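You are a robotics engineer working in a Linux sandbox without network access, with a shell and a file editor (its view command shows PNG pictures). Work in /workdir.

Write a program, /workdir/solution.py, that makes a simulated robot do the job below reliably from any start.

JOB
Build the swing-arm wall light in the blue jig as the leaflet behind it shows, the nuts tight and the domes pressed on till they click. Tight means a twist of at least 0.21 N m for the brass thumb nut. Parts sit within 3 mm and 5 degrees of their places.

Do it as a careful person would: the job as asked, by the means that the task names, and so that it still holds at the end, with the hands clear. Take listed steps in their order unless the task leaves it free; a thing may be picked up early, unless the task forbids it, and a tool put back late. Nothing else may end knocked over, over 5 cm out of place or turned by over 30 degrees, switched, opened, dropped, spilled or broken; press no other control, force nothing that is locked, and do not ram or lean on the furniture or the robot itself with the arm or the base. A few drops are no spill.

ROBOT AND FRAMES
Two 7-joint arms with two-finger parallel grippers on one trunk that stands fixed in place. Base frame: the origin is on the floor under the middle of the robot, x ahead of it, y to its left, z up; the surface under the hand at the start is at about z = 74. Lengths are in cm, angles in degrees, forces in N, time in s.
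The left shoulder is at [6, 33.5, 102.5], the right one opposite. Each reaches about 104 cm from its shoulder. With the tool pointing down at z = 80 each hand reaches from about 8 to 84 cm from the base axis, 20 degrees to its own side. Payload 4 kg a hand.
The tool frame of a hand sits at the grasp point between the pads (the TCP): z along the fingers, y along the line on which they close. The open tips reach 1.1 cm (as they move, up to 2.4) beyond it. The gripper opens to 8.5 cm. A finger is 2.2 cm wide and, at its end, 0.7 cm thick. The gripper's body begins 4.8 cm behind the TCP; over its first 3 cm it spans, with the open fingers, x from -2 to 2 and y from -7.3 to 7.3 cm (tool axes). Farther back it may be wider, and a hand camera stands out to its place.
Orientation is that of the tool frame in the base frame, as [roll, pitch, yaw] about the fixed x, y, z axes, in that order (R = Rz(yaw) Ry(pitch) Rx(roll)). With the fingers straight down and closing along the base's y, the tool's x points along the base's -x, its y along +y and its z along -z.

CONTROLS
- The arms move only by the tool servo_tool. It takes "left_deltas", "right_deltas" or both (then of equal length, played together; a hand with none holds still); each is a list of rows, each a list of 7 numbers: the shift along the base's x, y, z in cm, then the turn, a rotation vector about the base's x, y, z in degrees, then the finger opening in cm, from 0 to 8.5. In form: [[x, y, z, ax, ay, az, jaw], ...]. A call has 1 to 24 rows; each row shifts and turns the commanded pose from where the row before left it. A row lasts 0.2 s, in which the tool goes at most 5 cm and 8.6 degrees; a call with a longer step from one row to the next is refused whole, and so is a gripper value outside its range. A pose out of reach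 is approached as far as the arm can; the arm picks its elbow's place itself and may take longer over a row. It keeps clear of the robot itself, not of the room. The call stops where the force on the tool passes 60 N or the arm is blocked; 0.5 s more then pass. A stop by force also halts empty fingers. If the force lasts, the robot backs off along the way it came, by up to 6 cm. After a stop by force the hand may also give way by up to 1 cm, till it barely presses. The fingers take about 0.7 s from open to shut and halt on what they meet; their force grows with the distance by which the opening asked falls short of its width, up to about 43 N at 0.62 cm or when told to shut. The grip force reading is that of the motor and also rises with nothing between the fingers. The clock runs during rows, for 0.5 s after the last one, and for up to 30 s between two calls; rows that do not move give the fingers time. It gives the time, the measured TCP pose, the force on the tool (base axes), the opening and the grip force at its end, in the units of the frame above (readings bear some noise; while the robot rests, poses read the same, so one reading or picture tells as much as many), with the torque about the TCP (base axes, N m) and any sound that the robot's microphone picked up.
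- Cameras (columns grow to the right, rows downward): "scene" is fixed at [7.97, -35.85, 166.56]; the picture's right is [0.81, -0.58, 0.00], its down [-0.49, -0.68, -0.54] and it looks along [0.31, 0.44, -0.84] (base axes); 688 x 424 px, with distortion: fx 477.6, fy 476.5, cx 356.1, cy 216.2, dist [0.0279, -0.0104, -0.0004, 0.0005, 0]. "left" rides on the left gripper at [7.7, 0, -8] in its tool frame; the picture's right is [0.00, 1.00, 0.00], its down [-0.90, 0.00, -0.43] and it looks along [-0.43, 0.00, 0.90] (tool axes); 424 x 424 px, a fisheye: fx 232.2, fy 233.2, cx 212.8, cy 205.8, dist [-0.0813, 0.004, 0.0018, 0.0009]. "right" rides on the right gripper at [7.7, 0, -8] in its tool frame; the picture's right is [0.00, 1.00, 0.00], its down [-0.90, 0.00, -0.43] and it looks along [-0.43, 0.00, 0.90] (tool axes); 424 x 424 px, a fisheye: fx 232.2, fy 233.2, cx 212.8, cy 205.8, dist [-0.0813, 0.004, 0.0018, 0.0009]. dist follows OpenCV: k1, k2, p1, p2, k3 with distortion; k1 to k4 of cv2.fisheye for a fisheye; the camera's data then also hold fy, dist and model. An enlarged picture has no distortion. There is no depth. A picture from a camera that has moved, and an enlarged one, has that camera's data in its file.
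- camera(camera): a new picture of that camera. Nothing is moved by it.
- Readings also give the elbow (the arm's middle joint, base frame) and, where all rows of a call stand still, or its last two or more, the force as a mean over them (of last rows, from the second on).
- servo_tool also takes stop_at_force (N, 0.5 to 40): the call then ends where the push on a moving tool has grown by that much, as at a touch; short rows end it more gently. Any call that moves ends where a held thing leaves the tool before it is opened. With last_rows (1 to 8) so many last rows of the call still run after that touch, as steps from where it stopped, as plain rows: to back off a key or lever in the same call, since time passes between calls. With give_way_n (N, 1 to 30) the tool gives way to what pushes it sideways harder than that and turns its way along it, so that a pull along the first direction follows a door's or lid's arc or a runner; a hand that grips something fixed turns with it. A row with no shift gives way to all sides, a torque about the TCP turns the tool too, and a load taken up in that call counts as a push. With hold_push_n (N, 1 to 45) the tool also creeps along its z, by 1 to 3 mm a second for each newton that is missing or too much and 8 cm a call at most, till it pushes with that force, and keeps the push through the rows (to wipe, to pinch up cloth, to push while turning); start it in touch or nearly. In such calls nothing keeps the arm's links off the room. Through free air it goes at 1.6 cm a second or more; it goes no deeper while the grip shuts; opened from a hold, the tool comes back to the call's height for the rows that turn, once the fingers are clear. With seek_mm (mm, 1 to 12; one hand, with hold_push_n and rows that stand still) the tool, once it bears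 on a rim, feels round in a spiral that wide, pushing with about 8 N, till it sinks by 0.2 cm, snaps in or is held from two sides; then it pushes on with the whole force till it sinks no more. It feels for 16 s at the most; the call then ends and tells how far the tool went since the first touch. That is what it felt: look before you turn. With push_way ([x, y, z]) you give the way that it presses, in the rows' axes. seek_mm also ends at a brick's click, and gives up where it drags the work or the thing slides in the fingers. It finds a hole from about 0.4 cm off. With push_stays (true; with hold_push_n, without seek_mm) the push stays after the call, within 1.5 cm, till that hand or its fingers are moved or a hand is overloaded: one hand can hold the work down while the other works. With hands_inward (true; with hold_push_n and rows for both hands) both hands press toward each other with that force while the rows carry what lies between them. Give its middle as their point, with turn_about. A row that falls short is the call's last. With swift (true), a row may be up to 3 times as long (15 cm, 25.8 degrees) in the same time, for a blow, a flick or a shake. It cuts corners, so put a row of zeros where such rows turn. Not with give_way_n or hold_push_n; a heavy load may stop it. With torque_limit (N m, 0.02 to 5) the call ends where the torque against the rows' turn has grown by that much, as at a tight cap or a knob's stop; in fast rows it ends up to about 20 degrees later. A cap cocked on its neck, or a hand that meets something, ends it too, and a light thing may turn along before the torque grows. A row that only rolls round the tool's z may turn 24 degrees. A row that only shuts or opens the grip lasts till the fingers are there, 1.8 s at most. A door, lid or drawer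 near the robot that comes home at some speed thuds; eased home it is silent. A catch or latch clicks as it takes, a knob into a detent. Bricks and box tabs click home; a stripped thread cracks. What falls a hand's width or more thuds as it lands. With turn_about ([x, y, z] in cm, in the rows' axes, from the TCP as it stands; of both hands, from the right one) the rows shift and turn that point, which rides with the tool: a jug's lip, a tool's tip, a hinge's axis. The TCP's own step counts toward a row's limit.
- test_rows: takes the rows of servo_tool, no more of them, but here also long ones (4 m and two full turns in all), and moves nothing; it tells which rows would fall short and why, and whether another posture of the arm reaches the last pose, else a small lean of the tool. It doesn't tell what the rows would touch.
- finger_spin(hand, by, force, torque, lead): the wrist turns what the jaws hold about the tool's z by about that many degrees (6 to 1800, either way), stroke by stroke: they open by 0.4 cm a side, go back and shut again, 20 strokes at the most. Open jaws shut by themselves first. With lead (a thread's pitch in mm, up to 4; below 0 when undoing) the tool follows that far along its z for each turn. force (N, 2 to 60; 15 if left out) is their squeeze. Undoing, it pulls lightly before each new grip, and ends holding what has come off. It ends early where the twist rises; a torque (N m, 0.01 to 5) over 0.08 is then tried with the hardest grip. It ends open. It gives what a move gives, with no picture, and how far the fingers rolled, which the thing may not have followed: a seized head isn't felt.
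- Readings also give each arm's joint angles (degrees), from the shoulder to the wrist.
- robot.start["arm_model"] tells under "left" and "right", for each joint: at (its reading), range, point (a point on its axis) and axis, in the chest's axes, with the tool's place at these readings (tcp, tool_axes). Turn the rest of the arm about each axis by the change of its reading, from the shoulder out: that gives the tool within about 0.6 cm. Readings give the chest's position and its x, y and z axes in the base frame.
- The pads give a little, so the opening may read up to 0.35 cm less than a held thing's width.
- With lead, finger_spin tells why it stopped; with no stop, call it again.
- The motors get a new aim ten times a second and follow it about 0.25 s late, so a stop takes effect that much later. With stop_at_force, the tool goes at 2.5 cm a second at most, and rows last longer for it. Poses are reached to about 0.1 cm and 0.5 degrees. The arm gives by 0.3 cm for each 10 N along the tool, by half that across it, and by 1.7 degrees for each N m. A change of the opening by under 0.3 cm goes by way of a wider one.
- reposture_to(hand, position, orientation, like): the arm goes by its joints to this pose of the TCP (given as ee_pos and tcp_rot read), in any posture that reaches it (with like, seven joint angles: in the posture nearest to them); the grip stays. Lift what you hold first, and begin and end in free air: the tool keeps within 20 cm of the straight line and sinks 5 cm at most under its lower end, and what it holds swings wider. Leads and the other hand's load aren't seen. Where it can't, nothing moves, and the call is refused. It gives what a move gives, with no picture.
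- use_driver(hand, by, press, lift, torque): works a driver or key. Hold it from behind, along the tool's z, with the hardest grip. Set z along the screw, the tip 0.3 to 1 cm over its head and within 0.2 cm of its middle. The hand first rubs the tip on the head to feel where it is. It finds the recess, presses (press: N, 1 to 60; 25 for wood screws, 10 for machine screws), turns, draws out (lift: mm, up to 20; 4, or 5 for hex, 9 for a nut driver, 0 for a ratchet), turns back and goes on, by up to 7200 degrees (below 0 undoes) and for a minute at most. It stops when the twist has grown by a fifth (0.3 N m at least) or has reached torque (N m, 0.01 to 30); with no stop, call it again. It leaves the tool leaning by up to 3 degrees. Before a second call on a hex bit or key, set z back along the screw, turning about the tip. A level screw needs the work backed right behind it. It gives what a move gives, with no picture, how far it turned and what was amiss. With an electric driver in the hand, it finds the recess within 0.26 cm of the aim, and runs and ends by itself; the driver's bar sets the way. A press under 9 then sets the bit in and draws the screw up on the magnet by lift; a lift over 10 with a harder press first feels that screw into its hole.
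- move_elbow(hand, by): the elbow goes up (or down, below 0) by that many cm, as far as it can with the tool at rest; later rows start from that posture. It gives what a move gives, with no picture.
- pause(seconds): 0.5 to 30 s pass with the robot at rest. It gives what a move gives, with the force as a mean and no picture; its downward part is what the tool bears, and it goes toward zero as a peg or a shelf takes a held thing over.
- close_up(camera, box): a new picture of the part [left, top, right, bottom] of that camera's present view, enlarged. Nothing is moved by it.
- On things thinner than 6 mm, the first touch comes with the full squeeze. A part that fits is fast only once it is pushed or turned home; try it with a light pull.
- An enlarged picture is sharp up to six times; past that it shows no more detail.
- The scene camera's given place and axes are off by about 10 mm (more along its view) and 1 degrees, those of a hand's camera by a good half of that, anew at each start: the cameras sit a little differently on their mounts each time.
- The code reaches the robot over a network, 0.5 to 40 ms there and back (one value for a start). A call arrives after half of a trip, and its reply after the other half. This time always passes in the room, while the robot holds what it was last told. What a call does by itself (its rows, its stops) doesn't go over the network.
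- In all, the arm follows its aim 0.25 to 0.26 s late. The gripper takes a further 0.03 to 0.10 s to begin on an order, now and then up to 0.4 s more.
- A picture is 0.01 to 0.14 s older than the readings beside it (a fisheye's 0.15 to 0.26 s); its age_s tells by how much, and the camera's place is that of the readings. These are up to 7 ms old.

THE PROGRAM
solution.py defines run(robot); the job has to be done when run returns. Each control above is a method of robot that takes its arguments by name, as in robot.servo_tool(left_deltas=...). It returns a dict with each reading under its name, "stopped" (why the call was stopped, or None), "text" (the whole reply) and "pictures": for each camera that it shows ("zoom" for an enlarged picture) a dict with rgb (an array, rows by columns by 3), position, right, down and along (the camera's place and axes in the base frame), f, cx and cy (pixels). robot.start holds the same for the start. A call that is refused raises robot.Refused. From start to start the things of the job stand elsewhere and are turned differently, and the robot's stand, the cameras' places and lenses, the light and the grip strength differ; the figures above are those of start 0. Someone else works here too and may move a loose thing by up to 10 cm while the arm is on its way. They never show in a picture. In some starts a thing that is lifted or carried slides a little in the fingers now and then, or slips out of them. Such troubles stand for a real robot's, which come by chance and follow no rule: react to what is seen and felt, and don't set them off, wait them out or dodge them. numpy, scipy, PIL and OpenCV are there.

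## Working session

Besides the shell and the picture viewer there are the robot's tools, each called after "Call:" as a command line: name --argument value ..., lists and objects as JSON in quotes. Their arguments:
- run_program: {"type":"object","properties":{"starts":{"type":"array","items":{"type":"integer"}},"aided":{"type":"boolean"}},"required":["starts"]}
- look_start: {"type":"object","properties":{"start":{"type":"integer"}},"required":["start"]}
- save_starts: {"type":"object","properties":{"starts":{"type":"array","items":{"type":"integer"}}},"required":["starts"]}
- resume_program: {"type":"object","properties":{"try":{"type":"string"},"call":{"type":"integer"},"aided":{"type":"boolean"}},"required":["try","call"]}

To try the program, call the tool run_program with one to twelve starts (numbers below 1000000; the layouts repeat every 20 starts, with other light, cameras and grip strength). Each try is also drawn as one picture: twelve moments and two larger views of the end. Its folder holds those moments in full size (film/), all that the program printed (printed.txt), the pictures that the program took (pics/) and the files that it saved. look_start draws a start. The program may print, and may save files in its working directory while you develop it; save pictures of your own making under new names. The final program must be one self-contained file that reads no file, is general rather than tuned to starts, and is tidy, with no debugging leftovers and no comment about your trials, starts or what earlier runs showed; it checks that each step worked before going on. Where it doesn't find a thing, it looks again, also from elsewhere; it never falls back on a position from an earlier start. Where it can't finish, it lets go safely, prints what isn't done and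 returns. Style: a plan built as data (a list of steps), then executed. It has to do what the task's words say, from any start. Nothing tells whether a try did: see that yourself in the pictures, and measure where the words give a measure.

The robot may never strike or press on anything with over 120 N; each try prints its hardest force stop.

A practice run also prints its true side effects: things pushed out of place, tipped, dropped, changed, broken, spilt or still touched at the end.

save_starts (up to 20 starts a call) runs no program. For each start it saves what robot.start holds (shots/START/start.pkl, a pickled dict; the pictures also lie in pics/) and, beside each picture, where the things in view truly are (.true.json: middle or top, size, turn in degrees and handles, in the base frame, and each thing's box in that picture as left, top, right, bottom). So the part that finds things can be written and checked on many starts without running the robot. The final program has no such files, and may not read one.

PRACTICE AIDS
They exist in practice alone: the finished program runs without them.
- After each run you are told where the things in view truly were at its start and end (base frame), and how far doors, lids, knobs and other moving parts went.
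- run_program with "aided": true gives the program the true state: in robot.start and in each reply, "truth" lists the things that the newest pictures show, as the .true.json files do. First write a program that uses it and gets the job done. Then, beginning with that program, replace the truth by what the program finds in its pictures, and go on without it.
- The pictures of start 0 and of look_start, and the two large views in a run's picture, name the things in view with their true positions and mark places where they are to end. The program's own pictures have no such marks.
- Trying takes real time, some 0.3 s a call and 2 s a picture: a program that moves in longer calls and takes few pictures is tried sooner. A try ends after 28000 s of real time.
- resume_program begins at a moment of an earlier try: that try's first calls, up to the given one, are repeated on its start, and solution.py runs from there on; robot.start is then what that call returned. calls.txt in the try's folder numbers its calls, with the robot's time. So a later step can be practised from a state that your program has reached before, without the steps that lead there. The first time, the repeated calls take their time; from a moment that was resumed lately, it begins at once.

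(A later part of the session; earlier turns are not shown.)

View /workdir/view/v.png

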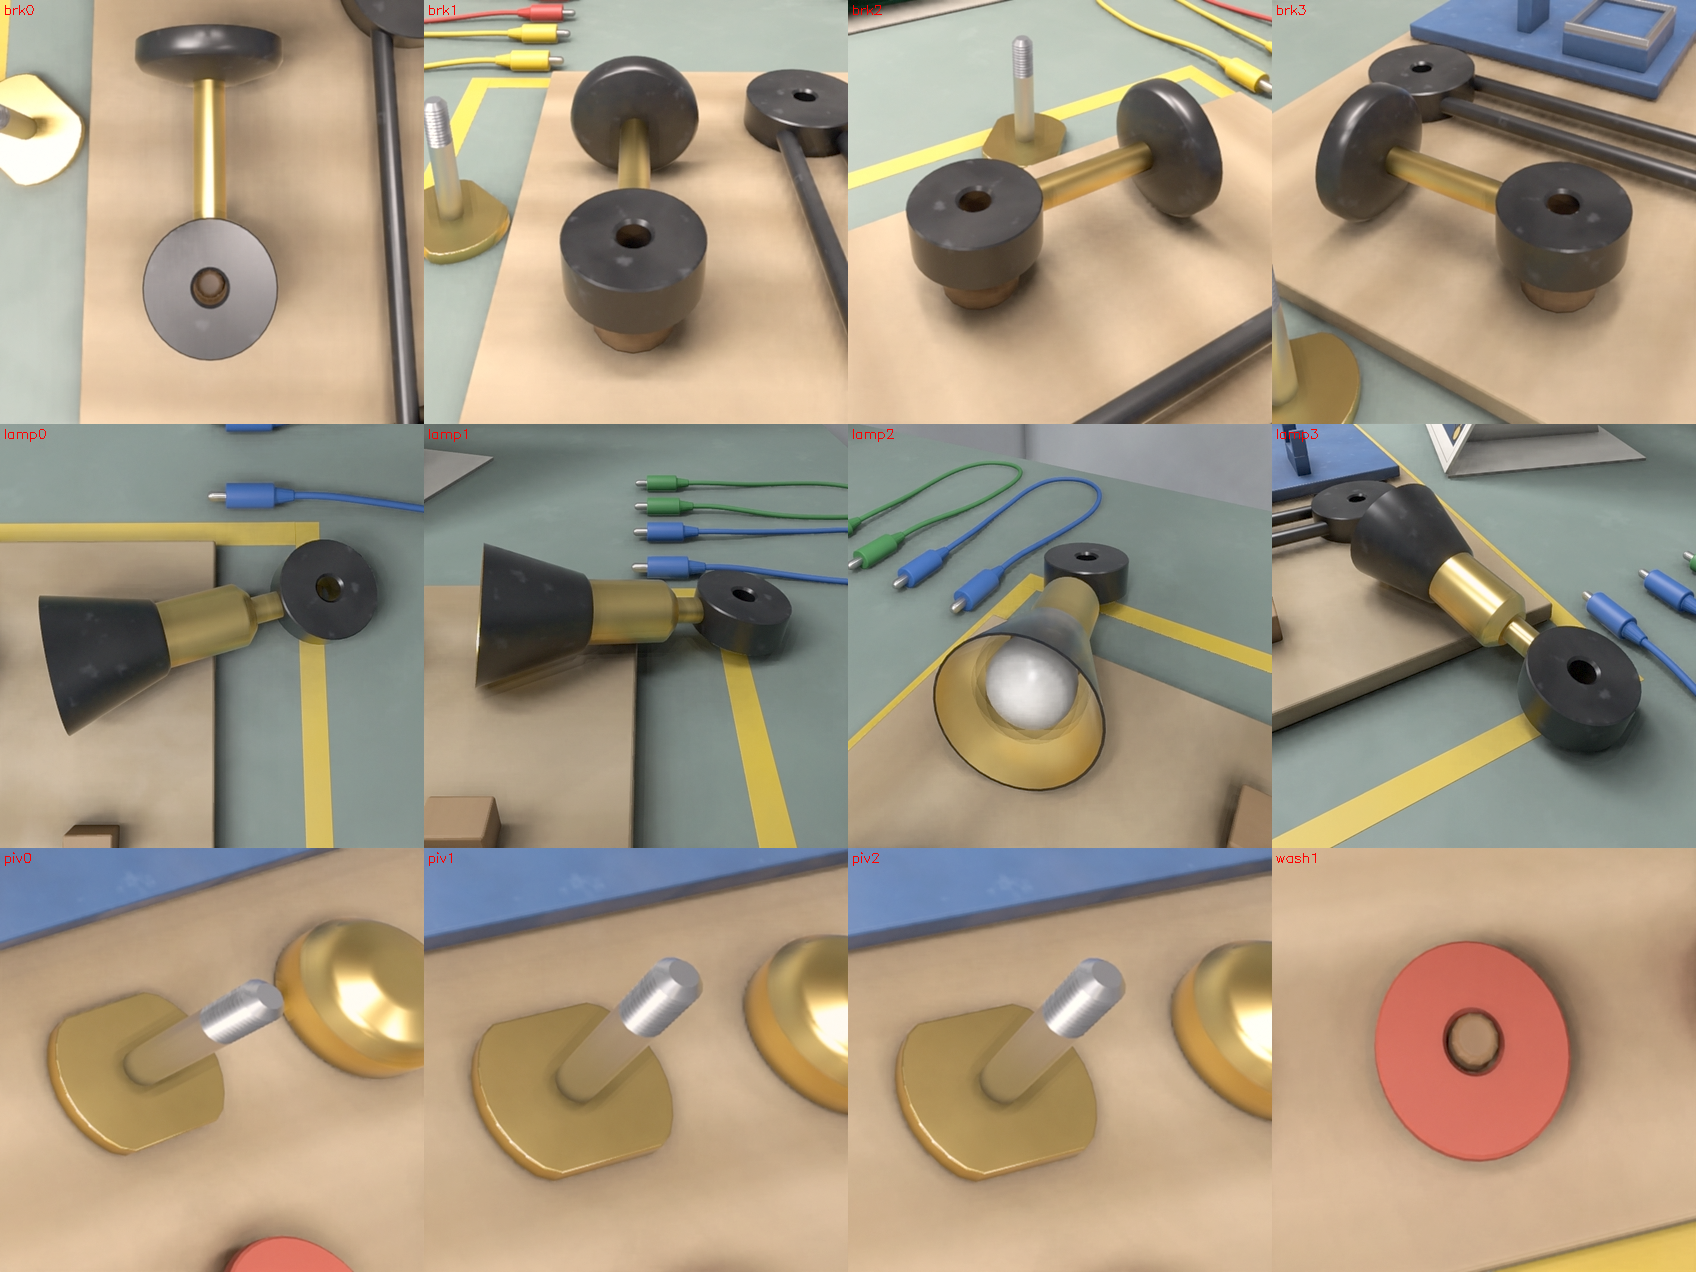

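View /workdir/view/v2.png

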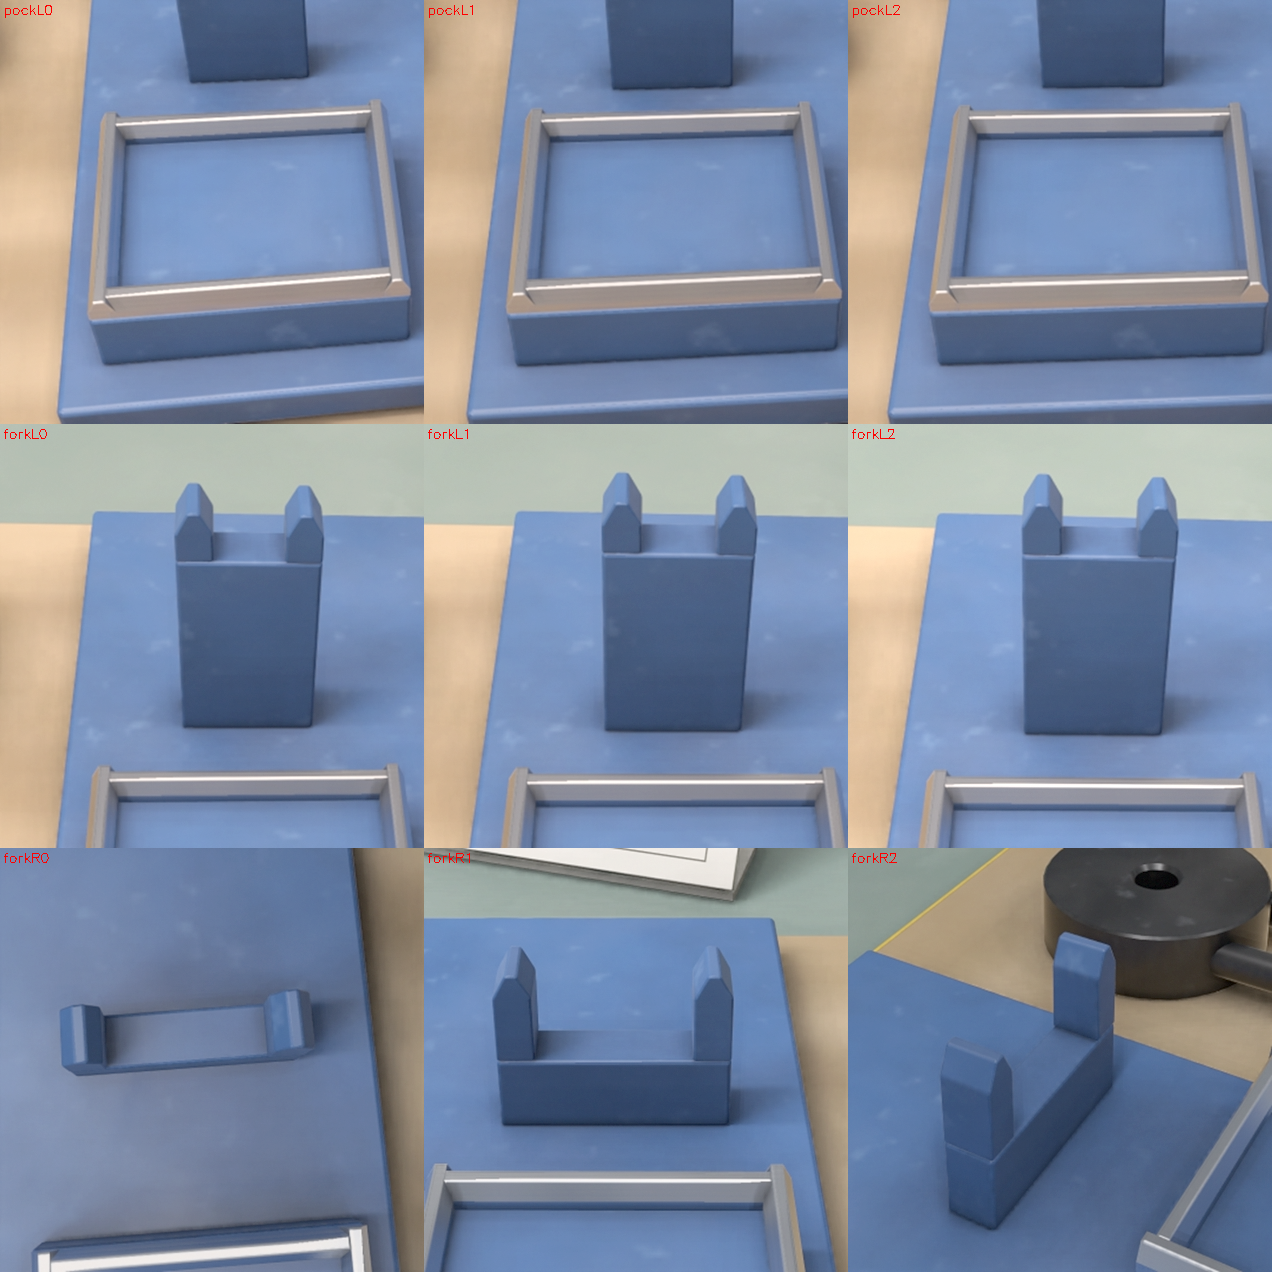

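View /workdir/view/v3.png

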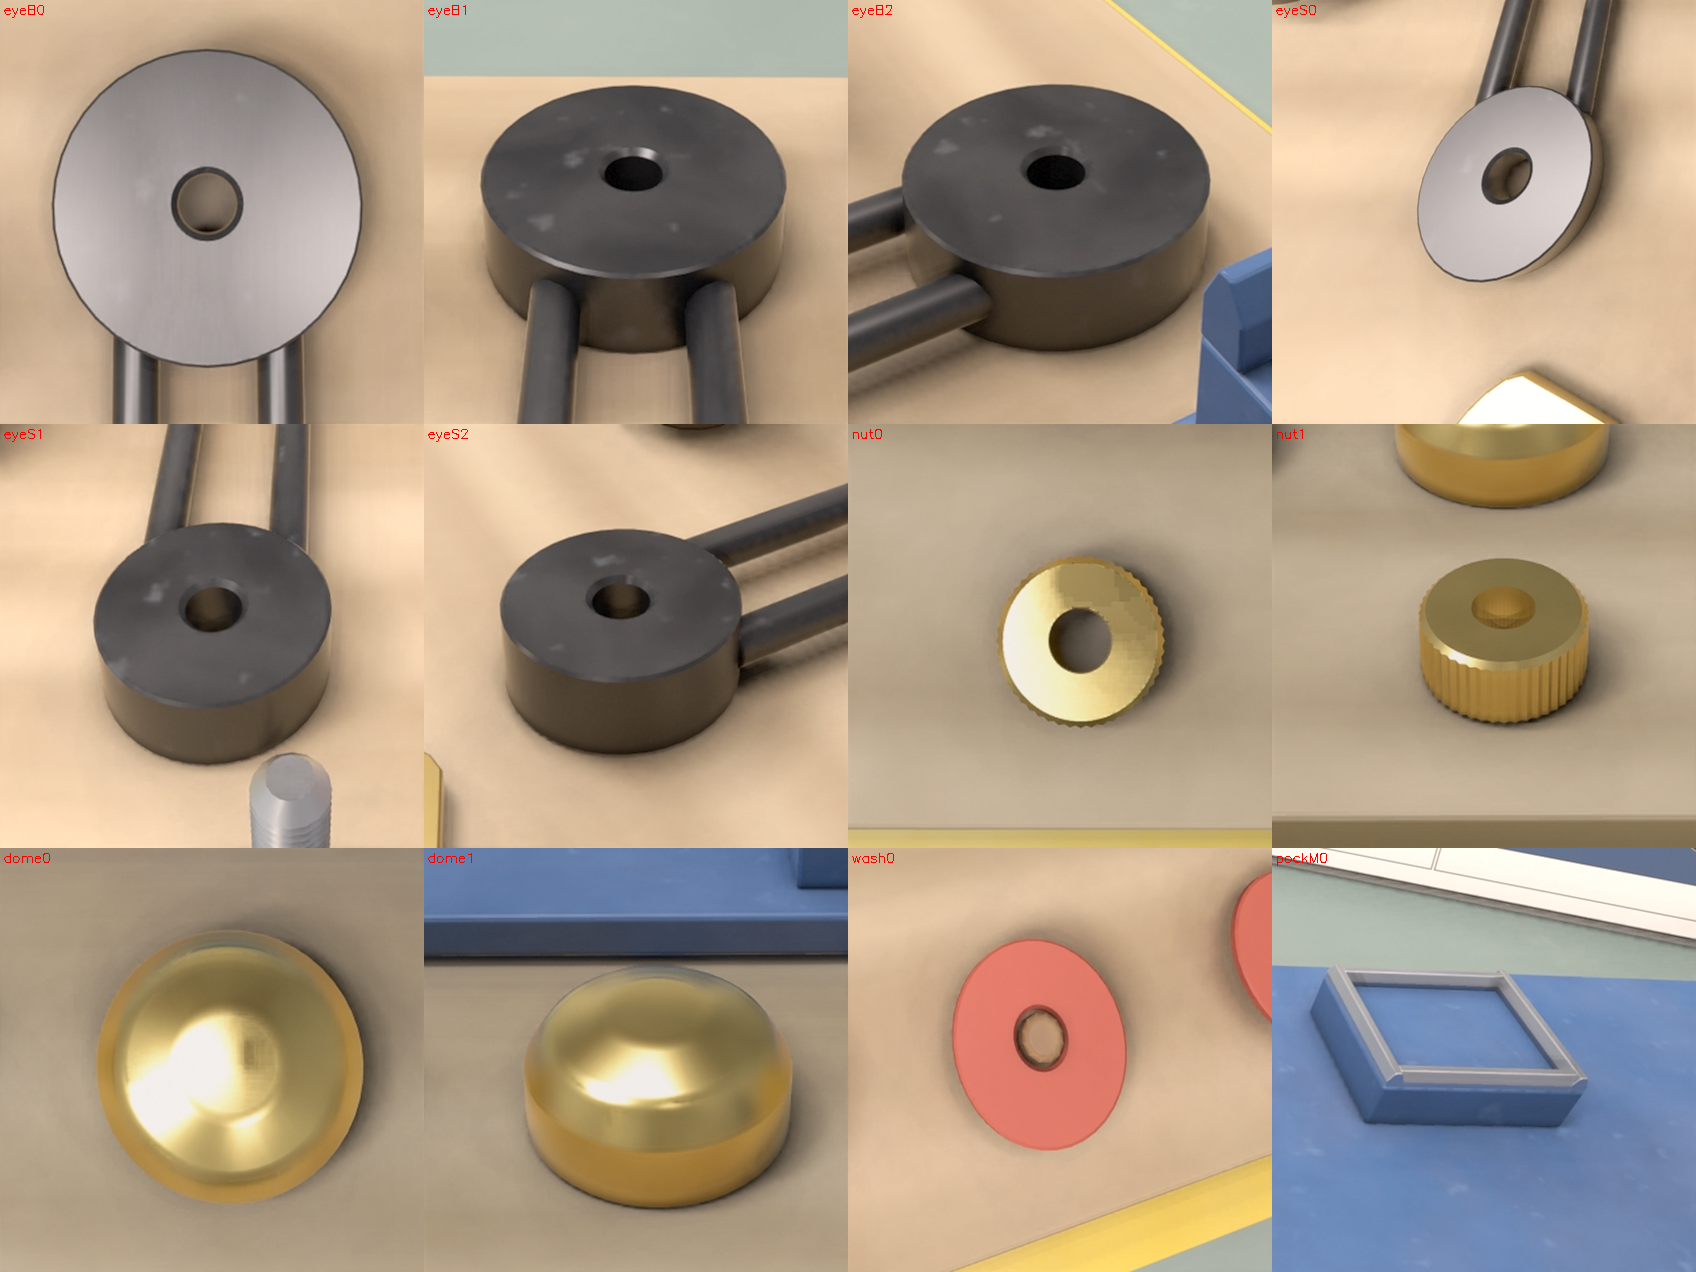

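```bash
cd /workdir; d=runs/005_start12; ls -l --time-style=full-iso $d/solution.py $d/brk0.png $d/forkR2.png $d/film.png; cat $d/printed.txt | head; python3 - <<'E'
import pickle,glob,os,numpy as np
np.set_printoptions(precision=3,suppress=True,linewidth=200)
from scipy.spatial.transform import Rotation as Rot
for f in sorted(glob.glob('/workdir/runs/005_start12/*.pkl'),key=os.path.getmtime):
    p=pickle.load(open(f,'rb')); t,R=p['tcp']
    C=np.c_[p['right'],p['down'],p['along']]
    M=R.T@C
    print(os.path.basename(f),t,Rot.from_matrix(R).as_euler('xyz',degrees=True).round(1),R.T@(p['position']-t),M[:,2],M[0,0].round(4),p['f'],p['cx'],p['cy'])
for s in range(8):
    d=pickle.load(open(f'/workdir/shots/{s}/start.pkl','rb'))
    for h in ('left','right'):
        p=d['pictures'][h]; print(s,h,p['position']-d[h+'_ee_pos'],p['right'],p['along'],p['f'],p['fy'],p['cx'],p['cy'],p['dist'], np.array(d['arm_model'][h]['tcp'])+d['chest position']-d[h+'_ee_pos'])
E
```

```text
-rw-r--r-- 1 agent agent  236480 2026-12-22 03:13:46.101871142 +0000 runs/005_start12/brk0.png
-rw-r--r-- 1 agent agent 1594191 1970-01-01 00:00:00.000000000 +0000 runs/005_start12/film.png
-rw-r--r-- 1 agent agent  192783 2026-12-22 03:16:19.277877603 +0000 runs/005_start12/forkR2.png
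-rw-r--r-- 1 agent agent    4060 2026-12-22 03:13:38.655389855 +0000 runs/005_start12/solution.py
brk0.pkl [60.99 44.45 92.66] [179.8 -12.8 179.8] [ 7.742  0.078 -7.942] [-0.43  -0.     0.903] -0.0004 630.7 214.5 365.9
brk1.pkl [48.11 44.43 91.07] [-179.6   38.  -179.7] [ 7.751  0.102 -8.011] [-0.429  0.     0.903] -0.0001 612.6 209.4 362.9
brk2.pkl [51.81 38.01 91.57] [ 179.8   37.9 -120.2] [ 7.688  0.081 -7.936] [-0.43  -0.     0.903] 0.0004 613.7 217.9 376.1
brk3.pkl [51.65 51.09 91.44] [179.9  37.9 120. ] [ 7.794  0.016 -8.032] [-0.431 -0.     0.902] -0.0002 617.4 207.7 368.2
piv0.pkl [53.67 25.88 92.68] [-172.8    3.9  161.4] [ 7.76   0.057 -7.966] [-0.43  -0.     0.903] -0.0005 937.2 694.2 425.2
piv1.pkl [50.85 23.3  92.31] [-174.4   11.2  165.7] [ 7.779  0.063 -7.976] [-0.43   0.     0.903] 0.0007 997.0 623.8 455.0
piv2.pkl [50.71 23.13 92.34] [-174.    11.7  166.8] [ 7.788  0.065 -7.954] [-0.431 -0.001  0.903] 0.0004 992.8 609.8 463.3
wash0.pkl [50.52 23.14 92.25] [-173.9   10.8  167.3] [ 7.742  0.064 -7.994] [-0.429 -0.001  0.903] 0.001 790.8 350.9 765.4
wash1.pkl [46.56 22.49 91.79] [-174.7   17.6  170.7] [ 7.756  0.087 -8.011] [-0.43  -0.001  0.903] 0.0004 885.3 284.3 716.6
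pockL0.pkl [48.56 23.54 91.78] [-174.    13.9  171.7] [ 7.761  0.097 -7.96 ] [-0.43  -0.     0.903] 0.0 1222.0 -117.2 181.6
pockL1.pkl [48.65 25.21 91.72] [-175.8   22.5  175. ] [ 7.764  0.097 -7.986] [-0.43  -0.001  0.903] -0.0001 1263.7 -1.0 292.5
pockL2.pkl [48.7  25.23 91.73] [-175.8   23.   176.3] [ 7.762  0.087 -7.961] [-0.431 -0.001  0.903] 0.0002 1277.4 5.6 302.2
forkL0.pkl [51.5  25.91 92.15] [-174.7   17.7  176.7] [ 7.764  0.072 -7.956] [-0.431 -0.001  0.903] -0.0005 1293.9 32.6 103.8
forkL1.pkl [52.38 26.49 92.15] [-175.6   24.6  178.2] [ 7.748  0.092 -7.988] [-0.43  -0.     0.903] 0.001 1320.6 79.4 234.8
forkL2.pkl [52.45 26.46 92.1 ] [-175.5   25.1  178.8] [ 7.744  0.094 -8.011] [-0.429 -0.001  0.903] -0.0005 1323.0 85.1 240.5
pockM0.pkl [53.11 25.98 92.18] [-174.6   23.5  179.1] [ 7.746  0.079 -7.969] [-0.43   0.     0.903] 0.001 977.6 734.1 247.4
pockM1.pkl [53.29 25.12 92.11] [-174.1   24.4  179. ] [ 7.763  0.087 -8.009] [-0.429 -0.     0.903] 0.0003 1009.9 715.2 258.7
pockM2.pkl [53.29 25.03 92.21] [-173.6   24.3  179.7] [ 7.766  0.085 -7.999] [-0.43  -0.001  0.903] 0.0007 1011.3 710.7 269.1
eyeS0.pkl [52.72 28.5  91.47] [-175.4   12.6  179.5] [ 7.763  0.09  -7.967] [-0.43  -0.001  0.903] -0.0001 569.5 -110.8 633.1
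eyeS1.pkl [42.06 33.89 89.93] [-178.4   29.9 -179.8] [ 7.762  0.074 -8.01 ] [-0.43  -0.001  0.903] 0.0008 1023.1 81.7 506.4
eyeS2.pkl [42.25 29.27 89.58] [-180.    38.  -120.2] [ 7.681  0.076 -7.943] [-0.429  0.     0.903] -0.0006 1157.7 196.8 482.4
eyeB0.pkl [70.06 35.98 90.41] [179.8 -12.6 179.9] [ 7.747  0.088 -7.931] [-0.43  -0.001  0.903] -0.0006 1159.6 216.3 482.5
eyeB1.pkl [56.73 35.99 89.7 ] [-179.6   37.9 -179.8] [ 7.745  0.053 -8.007] [-0.43   0.     0.903] 0.0007 1177.0 207.6 483.3
eyeB2.pkl [60.62 29.24 89.49] [ 179.9   37.7 -120. ] [ 7.68   0.048 -7.92 ] [-0.43   0.001  0.903] 0.0006 1183.0 213.2 473.7
lamp0.pkl [ 70.19 -31.56  91.82] [179.9 -12.  180. ] [ 7.564  0.014 -8.074] [-0.43  -0.001  0.903] -0.0006 523.7 194.8 308.2
lamp1.pkl [ 58.9  -31.2   89.86] [-179.9   38.  -180. ] [ 7.581  0.006 -7.953] [-0.429 -0.     0.903] 0.0004 478.5 203.9 344.7
lamp2.pkl [ 62.87 -24.01  89.91] [179.9  37.7 120.1] [ 7.602  0.055 -7.986] [-0.431  0.001  0.902] 0.001 484.7 220.0 342.7
lamp3.pkl [ 62.76 -37.63  89.93] [-179.7   38.1 -119.9] [ 7.643 -0.08  -8.013] [-0.43  -0.001  0.903] -0.0008 478.8 209.8 345.5
nut0.pkl [47.23 -1.75 90.33] [-180.   -13.1 -179.9] [ 7.614 -0.04  -8.054] [-0.43   0.     0.903] 0.0006 1265.9 210.7 493.2
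nut1.pkl [34.82 -1.88 89.21] [180.   34.3 179.9] [ 7.593 -0.009 -7.964] [-0.43  -0.     0.903] 0.0006 1277.4 204.5 477.7
dome0.pkl [53.99 -1.63 90.76] [ 179.5  -12.9 -179.9] [ 7.593 -0.01  -8.069] [-0.43  -0.001  0.903] -0.0003 1263.7 228.5 493.1
dome1.pkl [40.78 -1.71 89.62] [180.   38.  179.8] [ 7.604 -0.028 -7.972] [-0.43   0.     0.903] 0.0007 1265.9 210.7 493.2
pockR0.pkl [61.88 -8.45 92.52] [-179.9  -13.1 -179.9] [ 7.594 -0.034 -8.058] [-0.429 -0.     0.903] 0.0006 1187.0 213.6 468.8
pockR1.pkl [48.77 -8.61 91.39] [-179.8   37.9 -179.8] [ 7.564 -0.04  -7.979] [-0.43   0.     0.903] 0.0009 1179.0 207.9 478.5
pockR2.pkl [52.52 -1.72 91.38] [179.7  38.4 119.8] [ 7.631  0.046 -7.975] [-0.431 -0.001  0.902] 0.0004 1179.0 213.6 478.5
forkR0.pkl [66.47 -8.11 92.54] [-178.1   -9.9  175.6] [ 7.589 -0.023 -8.028] [-0.431 -0.     0.903] 0.0 1177.0 227.4 461.7
forkR1.pkl [54.27 -8.52 91.64] [-180.    38.1 -179.7] [ 7.617 -0.043 -7.968] [-0.43   0.001  0.903] 0.0006 1173.1 213.6 488.1
forkR2.pkl [58.19 -1.74 91.18] [-180.    38.1  119.9] [ 7.596  0.084 -7.976] [-0.431  0.     0.902] 0.0007 1169.2 216.0 468.2
0 left [-7.74  0.03  7.97] [0.001 1.    0.   ] [ 0.43  -0.    -0.903] 232.2 233.2 212.8 205.8 [-0.081  0.004  0.002  0.001] [0.01 0.01 0.01]
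0 right [-7.65  0.04  8.04] [ 0.001  1.    -0.   ] [ 0.43  -0.001 -0.903] 232.2 233.2 212.8 205.8 [-0.081  0.004  0.002  0.001] [ 0.01 -0.01  0.01]
1 left [-7.73  0.09  7.96] [-0.     1.    -0.001] [ 0.429 -0.001 -0.903] 232.2 233.2 212.8 205.8 [-0.081  0.004  0.002  0.001] [ 0.01 -0.01  0.  ]
1 right [-7.63 -0.06  8.05] [ 0.  1. -0.] [ 0.43  -0.    -0.903] 232.2 233.2 212.8 205.8 [-0.081  0.004  0.002  0.001] [ 0.   -0.04  0.01]
2 left [-7.67 -0.07  7.98] [-0.     1.    -0.001] [ 0.431 -0.001 -0.902] 232.2 233.2 212.8 205.8 [-0.081  0.004  0.002  0.001] [ 0.01 -0.04 -0.02]
2 right [-7.76  0.04  8.02] [ 0.     1.    -0.001] [ 0.432 -0.001 -0.902] 232.2 233.2 212.8 205.8 [-0.081  0.004  0.002  0.001] [-0.03 -0.01 -0.01]
3 left [-7.77 -0.02  7.97] [-0.001  1.     0.001] [ 0.43   0.001 -0.903] 232.2 233.2 212.8 205.8 [-0.081  0.004  0.002  0.001] [ 0.   -0.01 -0.03]
3 right [-7.69  0.07  8.02] [-0.     1.     0.001] [ 0.43   0.001 -0.903] 232.2 233.2 212.8 205.8 [-0.081  0.004  0.002  0.001] [-0.02 -0.02 -0.01]
4 left [-7.66  0.04  7.94] [0.001 1.    0.001] [ 0.431  0.    -0.902] 232.2 233.2 212.8 205.8 [-0.081  0.004  0.002  0.001] [-0.03  0.    0.  ]
4 right [-7.74 -0.06  8.01] [0.002 1.    0.002] [ 0.431  0.001 -0.902] 232.2 233.2 212.8 205.8 [-0.081  0.004  0.002  0.001] [-0.02 -0.01  0.01]
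5 left [-7.72  0.06  7.92] [ 0.002  1.    -0.   ] [ 0.432 -0.001 -0.902] 232.2 233.2 212.8 205.8 [-0.081  0.004  0.002  0.001] [ 0.    0.01 -0.01]
5 right [-7.62 -0.03  8.05] [ 0.001  1.    -0.001] [ 0.431 -0.001 -0.902] 232.2 233.2 212.8 205.8 [-0.081  0.004  0.002  0.001] [-0.    0.01  0.02]
6 left [-7.75 -0.01  7.95] [-0.001  1.     0.001] [ 0.43   0.001 -0.903] 232.2 233.2 212.8 205.8 [-0.081  0.004  0.002  0.001] [ 0.01 -0.01 -0.03]
6 right [-7.71  0.05  8.02] [0.001 1.    0.001] [ 0.431  0.    -0.902] 232.2 233.2 212.8 205.8 [-0.081  0.004  0.002  0.001] [-0.03 -0.01  0.  ]
7 left [-7.7   0.04  7.97] [-0.001  1.    -0.   ] [ 0.431  0.    -0.902] 232.2 233.2 212.8 205.8 [-0.081  0.004  0.002  0.001] [-0.01 -0.02  0.01]
7 right [-7.64 -0.02  8.02] [-0.001  1.     0.001] [ 0.432  0.001 -0.902] 232.2 233.2 212.8 205.8 [-0.081  0.004  0.002  0.001] [-0.04  0.01  0.01]
```

```bash
cd /workdir; cat > dev/lib0.py <<'E'
import numpy as np, cv2, os, pickle, time
from scipy.spatial.transform import Rotation as Rot
np.set_printoptions(precision=3,suppress=True,linewidth=200)
DOWN=np.diag([-1.,1,-1])
def Rz(a): return Rot.from_euler('z',a,degrees=True).as_matrix()
def Ry(a): return Rot.from_euler('y',a,degrees=True).as_matrix()
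def Rx(a): return Rot.from_euler('x',a,degrees=True).as_matrix()
def rv(v): return Rot.from_rotvec(v,degrees=True).as_matrix()
def split(R):
    z=-R[:,2]; ax=np.cross([0,0,1.],z); s=np.linalg.norm(ax)
    t=ax/max(s,1e-12)*np.degrees(np.arctan2(s,z[2])); Y=rv(-t)@R@DOWN
    return t,np.degrees(np.arctan2(Y[1,0],Y[0,0]))
SG={'left':1,'right':-1}
class Bot:
    def __init__(s,robot):
        s.r=robot; s.last=robot.start; s.jaw={'left':8.5,'right':8.5}
    def pose(s,h):
        return np.array(s.last[h+'_ee_pos'],float),Rot.from_euler('xyz',s.last[h+'_tcp_rot'],degrees=True).as_matrix()
    def go(s,h,p,R=None,jaw=None,step=4.5,quiet=False,**kw):
        p0,R0=s.pose(h); p=np.array(p,float)
        if R is None: R=R0
        if jaw is not None: s.jaw[h]=jaw
        t0,y0=split(R0); t1,y1=split(R); g=SG[h]
        az=lambda q:np.degrees(np.arctan2(q[1]-33.5*g,q[0]-6))
        mid=az(p0)+g*(180-s.last[h+'_joint angles'][6]); y0+=360*np.round((mid-y0)/360)
        if abs((y1-y0+180)%360-180)<12: mid=y0
        else: mid=az(p)+g*170
        y1+=360*np.round((mid-y1)/360)
        d=p-p0
        n=int(max(1,np.ceil(np.linalg.norm(d)/step),np.ceil((np.linalg.norm(t1-t0)+abs(y1-y0))/8)))
        Rs=[rv(t0+(t1-t0)*k/n)@Rz(y0+(y1-y0)*k/n)@DOWN for k in range(n+1)]
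        rows=[[float(x) for x in [*(d/n),*Rot.from_matrix(Rs[k+1]@Rs[k].T).as_rotvec(degrees=True),s.jaw[h]]] for k in range(n)]
        for i in range(0,n,24):
            s.last=s.r.servo_tool(**{h+'_deltas':rows[i:i+24]},**kw)
        q,Q=s.pose(h)
        if not quiet: print('go',h,p.round(1),'yaw %.0f'%y1,t1.round(0),'err',(q-p).round(2),Rot.from_matrix(Q@R.T).as_rotvec(degrees=True).round(1),s.last[h+'_joint angles'],s.last['stopped'] or '')
        if np.linalg.norm(q-p)>1 and not quiet: print('   TEXT',s.last['text'][:300].replace('\n',' | '), s.last['text'][-300:].replace('\n',' | '))
        return s.last
def save(name,pic):
    cv2.imwrite(name+'.png',pic['rgb'][:,:,::-1])
    pickle.dump(pic,open(name+'.pkl','wb'))
def proj(pic,P):
    P=np.atleast_2d(np.array(P,float))-pic['position']
    x,y,z=P@pic['right'],P@pic['down'],P@pic['along']
    m=pic.get('model'); fy=pic.get('fy',pic['f'])
    if m=='fisheye':
        r=np.hypot(x,y); t=np.arctan2(r,z); k=pic['dist']
        td=t*(1+k[0]*t**2+k[1]*t**4+k[2]*t**6+k[3]*t**8); a,b=x*td/np.maximum(r,1e-9),y*td/np.maximum(r,1e-9)
    else:
        a,b=x/z,y/z
        if m=='radial':
            k=pic['dist']; r2=a*a+b*b; g=1+k[0]*r2+k[1]*r2**2+k[4]*r2**3
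            a,b=a*g+2*k[2]*a*b+k[3]*(r2+2*a*a),b*g+k[2]*(r2+2*b*b)+2*k[3]*a*b
    return np.c_[pic['f']*a+pic['cx'],fy*b+pic['cy']]
CAMP=np.array([7.7,0,-8.]); 
def campic(b,h):
    p,R=b.pose(h); s=b.r.start['pictures'][h]; d={k:v for k,v in s.items() if k!='rgb'}
    d['position']=p+R@CAMP; d['right']=R@[0,1,0]; d['down']=R@[-.9029,0,-.43]; d['along']=R@[-.43,0,.9029]
    return d
def zoomat(b,h,P,rad,name):
    c=campic(b,h); uv=proj(c,P)[0]; px=max(30,232*rad/np.linalg.norm(np.array(P)-c['position']))
    box=[int(np.clip(v,0,424)) for v in(uv[0]-px,uv[1]-px,uv[0]+px,uv[1]+px)]
    r=b.r.close_up(camera=h,box=box); p=r['pictures']['zoom']; p['tcp']=b.pose(h); p['truth']=r.get('truth'); p['box']=box; p['hand']=h; save(name,p); return p
def lookpose(P,dist,yaw=0,pitch=0,up=10):
    R=Rz(yaw)@Ry(-pitch)@DOWN
    a=np.radians(25.47-up); v=R@[-np.sin(a),0,np.cos(a)]
    return np.array(P)-v*dist-R@CAMP,R
E
cat dev/lib0.py > solution.py; cat >> solution.py <<'E'
def run(robot):
    b=Bot(robot)
    T=robot.start['truth']
    def find(n): return sorted([t for t in T if n in t['name']],key=lambda t:-t['centre'][1])
    w=find('washer')[0]['centre']; ox,oy=w[0]-37,w[1]-28
    O=np.array([ox,oy,0])
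    def views(h,name,P,rad,vs,dist=24):
        for i,(yaw,pitch) in enumerate(vs):
            p,R=lookpose(P,dist,yaw,pitch,up=8)
            if p[2]<87: p[2]=87
            b.go(h,p,R); b.last=robot.pause(seconds=0.6); zoomat(b,h,P,rad,'%s%d'%(name,i))
    b.go('right',[35,-45,105],Rz(-90)@DOWN)
    b.go('left',[50,20,95],Rz(90)@DOWN)
    def rows(rs):
        b.last=robot.servo_tool(left_deltas=rs); print(rs[0],len(rs),b.last['time'],b.last['left_ee_pos'],b.last['left_tcp_rot'])
    Z=[0,0,0,0,0,0,8.5]
    for i in range(3): rows([Z])
    for i in range(4): rows([[0.03,0,0,0,0,0.1,8.5]])
    for i in range(2): rows([[0,0.1,0.1,0.3,0,0,8.5]])
    for i in range(2): rows([[0,-0.1,-0.1,-0.3,0,0,8.5]])
    rows([[1,0,0,0,0,0,8.5]]); rows([Z]); rows([[-1,0,0,0,0,0,8.5]]);rows([Z])
    b.last=robot.pause(seconds=2); print(b.last['text'])
    print(robot.test_rows(left_deltas=[[0,0,0,0,0,-120,8.5]])['text'])
    print(robot.test_rows(left_deltas=[[60,0,0,0,0,0,8.5]]))
    views('left','wash',find('washer')[1]['centre'],3.5,[(30,-15),(120,-15),(210,0),(300,0),(180,25),(90,35),(20,25)])
    views('left','piv',find('pivot')[2]['centre'],4.5,[(0,-15),(0,35),(90,35)])
    views('left','pockL',O+[54,27.5,78],6,[(30,-15),(0,35),(90,40)])
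    views('left','pockM',O+[58.5,9.5,78],4.5,[(0,-15),(0,35),(90,35)])
    views('left','pockR',O+[54,-8.5,78],6,[(0,-15),(0,35),(-20,10),(90,35)])
    b.go('left',[35,45,105],Rz(90)@DOWN)
    views('right','rwash',find('washer')[2]['centre'],3.5,[(0,-15),(-120,-15),(-210,0),(-300,0),(-180,25),(-90,35),(0,25)])
    views('right','rpockL',O+[54,27.5,78],6,[(0,-15),(-90,35)])
    views('right','lamp',find('lamp')[0]['centre'],8.5,[(-30,-15),(-120,10),(-200,20),(-290,10),(-100,45)])
    b.go('right',[50,-10,90],Rz(-90)@DOWN)
    for j in (8.5,6,4,2,0):
        b.last=robot.servo_tool(right_deltas=[[0,0,0,0,0,0,j]]); print(j,b.last['right_opening'],b.last['right_grasp_force'],b.last['time'])
        p=robot.camera(camera='right')['pictures']['right']; p['opening']=b.last['right_opening']; save('jaw%d'%j,p)
E
```

```text
(no output)
```

Call:
run_program --starts '[17]' --aided true

```text
start 17: the program ran to its end; ended at 195 s after 137 calls; force stops 0; side effects: none; picture: runs/006_start17/film.png
truly, at the start (base frame, cm): short twin-rod arm middle [50.3, 31.0, 76.1], turned 180.0 degrees; short twin-rod arm middle [50.3, -22.0, 76.1], turned 180.0 degrees; black wall bracket middle [50.7, 39.5, 78.0], turned -90.0 degrees; black lamp head middle [45.2, -35.4, 76.6], turned -117.0 degrees; flat-sided brass pivot middle [40.0, 38.8, 78.3], turned -8.0 degrees; red friction washer middle [37.0, 23.0, 76.6], turned -90.0 degrees; flat-sided brass pivot middle [31.7, 30.7, 77.8], turned 33.0 degrees; red friction washer middle [37.0, 15.7, 76.6], turned -90.0 degrees; flat-sided brass pivot middle [43.7, 8.4, 78.3], turned -90.0 degrees; red friction washer middle [37.0, 8.4, 76.6], turned -90.0 degrees; brass thumb nut middle [38.3,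 0.2, 75.8], turned -167.0 degrees; brass dome middle [43.5, 0.6, 76.3], turned -90.0 degrees; brass thumb nut middle [36.7, -6.7, 75.8], turned -90.0 degrees; brass dome middle [43.5, -6.7, 76.3], turned -90.0 degrees; brass thumb nut middle [36.7, -14.0, 75.8], turned -90.0 degrees; brass dome middle [43.5, -14.0, 76.3], turned -90.0 degrees
truly, at the end (base frame, cm): short twin-rod arm middle [50.3, 31.0, 76.1], turned 180.0 degrees; short twin-rod arm middle [50.3, -22.0, 76.1], turned 180.0 degrees; black wall bracket middle [50.7, 39.5, 78.0], turned -90.0 degrees; black lamp head middle [45.2, -35.4, 76.6], turned -117.0 degrees; flat-sided brass pivot middle [40.0, 38.8, 78.3], turned -8.0 degrees; red friction washer middle [37.0, 23.0, 76.6], turned -90.0 degrees; flat-sided brass pivot middle [31.7, 30.7, 77.8], turned 33.0 degrees; red friction washer middle [37.0, 15.7, 76.6], turned -90.0 degrees; flat-sided brass pivot middle [43.7, 8.4, 78.3], turned -90.0 degrees; red friction washer middle [37.0, 8.4, 76.6], turned -90.0 degrees; brass thumb nut middle [38.3, 0.2, 75.8], turned -167.0 degrees; brass dome middle [43.5, 0.6, 76.3], turned -90.0 degrees; brass thumb nut middle [36.7, -6.7, 75.8], turned -90.0 degrees; brass dome middle [43.5, -6.7, 76.3], turned -90.0 degrees; brass thumb nut middle [36.7, -14.0, 75.8], turned -90.0 degrees; brass dome middle [43.5, -14.0, 76.3], turned -90.0 degrees
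. ] [70.8, 28.2, -3.8, 104.0, 36.7, 46.7, 80.6] 
go right [58.3 22.5 92.3] yaw 0 [ 0. 15. -0.] err [-7.01 -3.45 -0.49] [  0.3 -10.    0. ] [46.9, 73.8, -23.6, 1.9, 19.4, 107.6, 131.3] 
   TEXT time: 157.5 | left_ee_pos: [34.9, 45.12, 104.99] | left_tcp_rot: [179.9, 0.1, -89.9] | left_force: [-0.3, -0.5, 0.5] | left_wrist_torque: [0.0, 0.0, -0.01] | left_opening: 8.53 | left_grasp_force: 0.1 | left_joint angles: [-12.2, 1.2, 11.0, 104.7, -0.1, 74.1, 113.1] | left_elbow: [6.94, 33.73, 144.48] | right_ee_pos: t of reach, approached as far as the arm can: row 6 (row 6: joint 4 at its end (1 is at the shoulder); short by 3.3 cm and 4.0 degrees) | right joints allow a turn about the tool's z of: [300.0, -40.0] | chest position: [0.01, -0.0, 102.48] | chest axes: [[1.0, 0.0, 0.0], [0.0, 1.0, 0.0], [0.0, 0.0, 1.0]]
go right [54.  30.6 90.5] yaw -90 [-35.  -0.   0.] err [ -2.73 -11.6    1.23] [30.9 30.8 85.2] [47.1, 73.5, -23.3, 2.6, 19.7, 107.3, 130.0] 
   TEXT time: 159.5 | left_ee_pos: [34.9, 45.12, 104.99] | left_tcp_rot: [179.9, 0.1, -89.9] | left_force: [-0.2, -0.5, -0.8] | left_wrist_torque: [0.0, 0.02, -0.01] | left_opening: 8.53 | left_grasp_force: 0.0 | left_joint angles: [-12.2, 1.2, 11.0, 104.7, -0.1, 74.1, 113.1] | left_elbow: [6.94, 33.73, 144.48] | right_ee_po t of reach, approached as far as the arm can: row 1 (row 1: joint 4 at its end (1 is at the shoulder); short by 0.7 cm and 5.0 degrees) | right joints allow a turn about the tool's z of: [300.0, -40.0] | chest position: [0.01, -0.0, 102.48] | chest axes: [[1.0, 0.0, 0.0], [0.0, 1.0, 0.0], [0.0, 0.0, 1.0]]
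go right [ 49.  -37.6  90.9] yaw -30 [ 7. 13. -0.] err [0.12 0.16 0.02] [ 0.2 -0.1 -0.1] [-25.2, 37.3, -25.5, 86.2, 8.5, 72.9, 149.1] 
go right [ 46.2 -33.6  91.4] yaw -120 [-9.  5.  0.] err [ 0.07 -0.12 -0.  ] [ 0.2 -0.1 -0. ] [6.0, 25.1, 1.4, 101.5, 8.7, 59.3, 50.5] 
go right [ 49.5 -37.   90.8] yaw -200 [ 7. 19. -0.] err [ 0.06 -0.03 -0.09] [ 0.1  0.2 -0.4] [1.4, 39.8, 17.0, 80.1, -13.2, 82.1, -2.4] 
go right [ 44.5 -37.4  91.4] yaw -290 [ 9. -3.  0.] err [-0.06 -0.02  0.18] [-0.  -0.  -0.1] [15.8, 21.8, 40.3, 112.1, -29.5, 55.2, -69.5] 
go right [ 47.  -25.4  87.5] yaw -100 [-44.   8.   0.] err [ 0.04  0.06 -0.05] [ 0.4  0.  -0.1] [35.5, 46.9, 4.6, 86.9, 28.8, 80.2, 34.7] 
go right [ 50. -10.  90.] yaw -90 [ 0. -0.  0.] err [-0.06 -0.03 -0.1 ] [-0.4 -0.2 -0.1] [19.7, 34.1, -12.8, 88.8, 9.0, 58.1, 54.8] 
8.5 8.51 0.2 191.5
6 6.0 0.1 192.4
4 3.99 0.0 193.5
2 2.03 0.1 194.5
0 0.02 19.9 195.4
```

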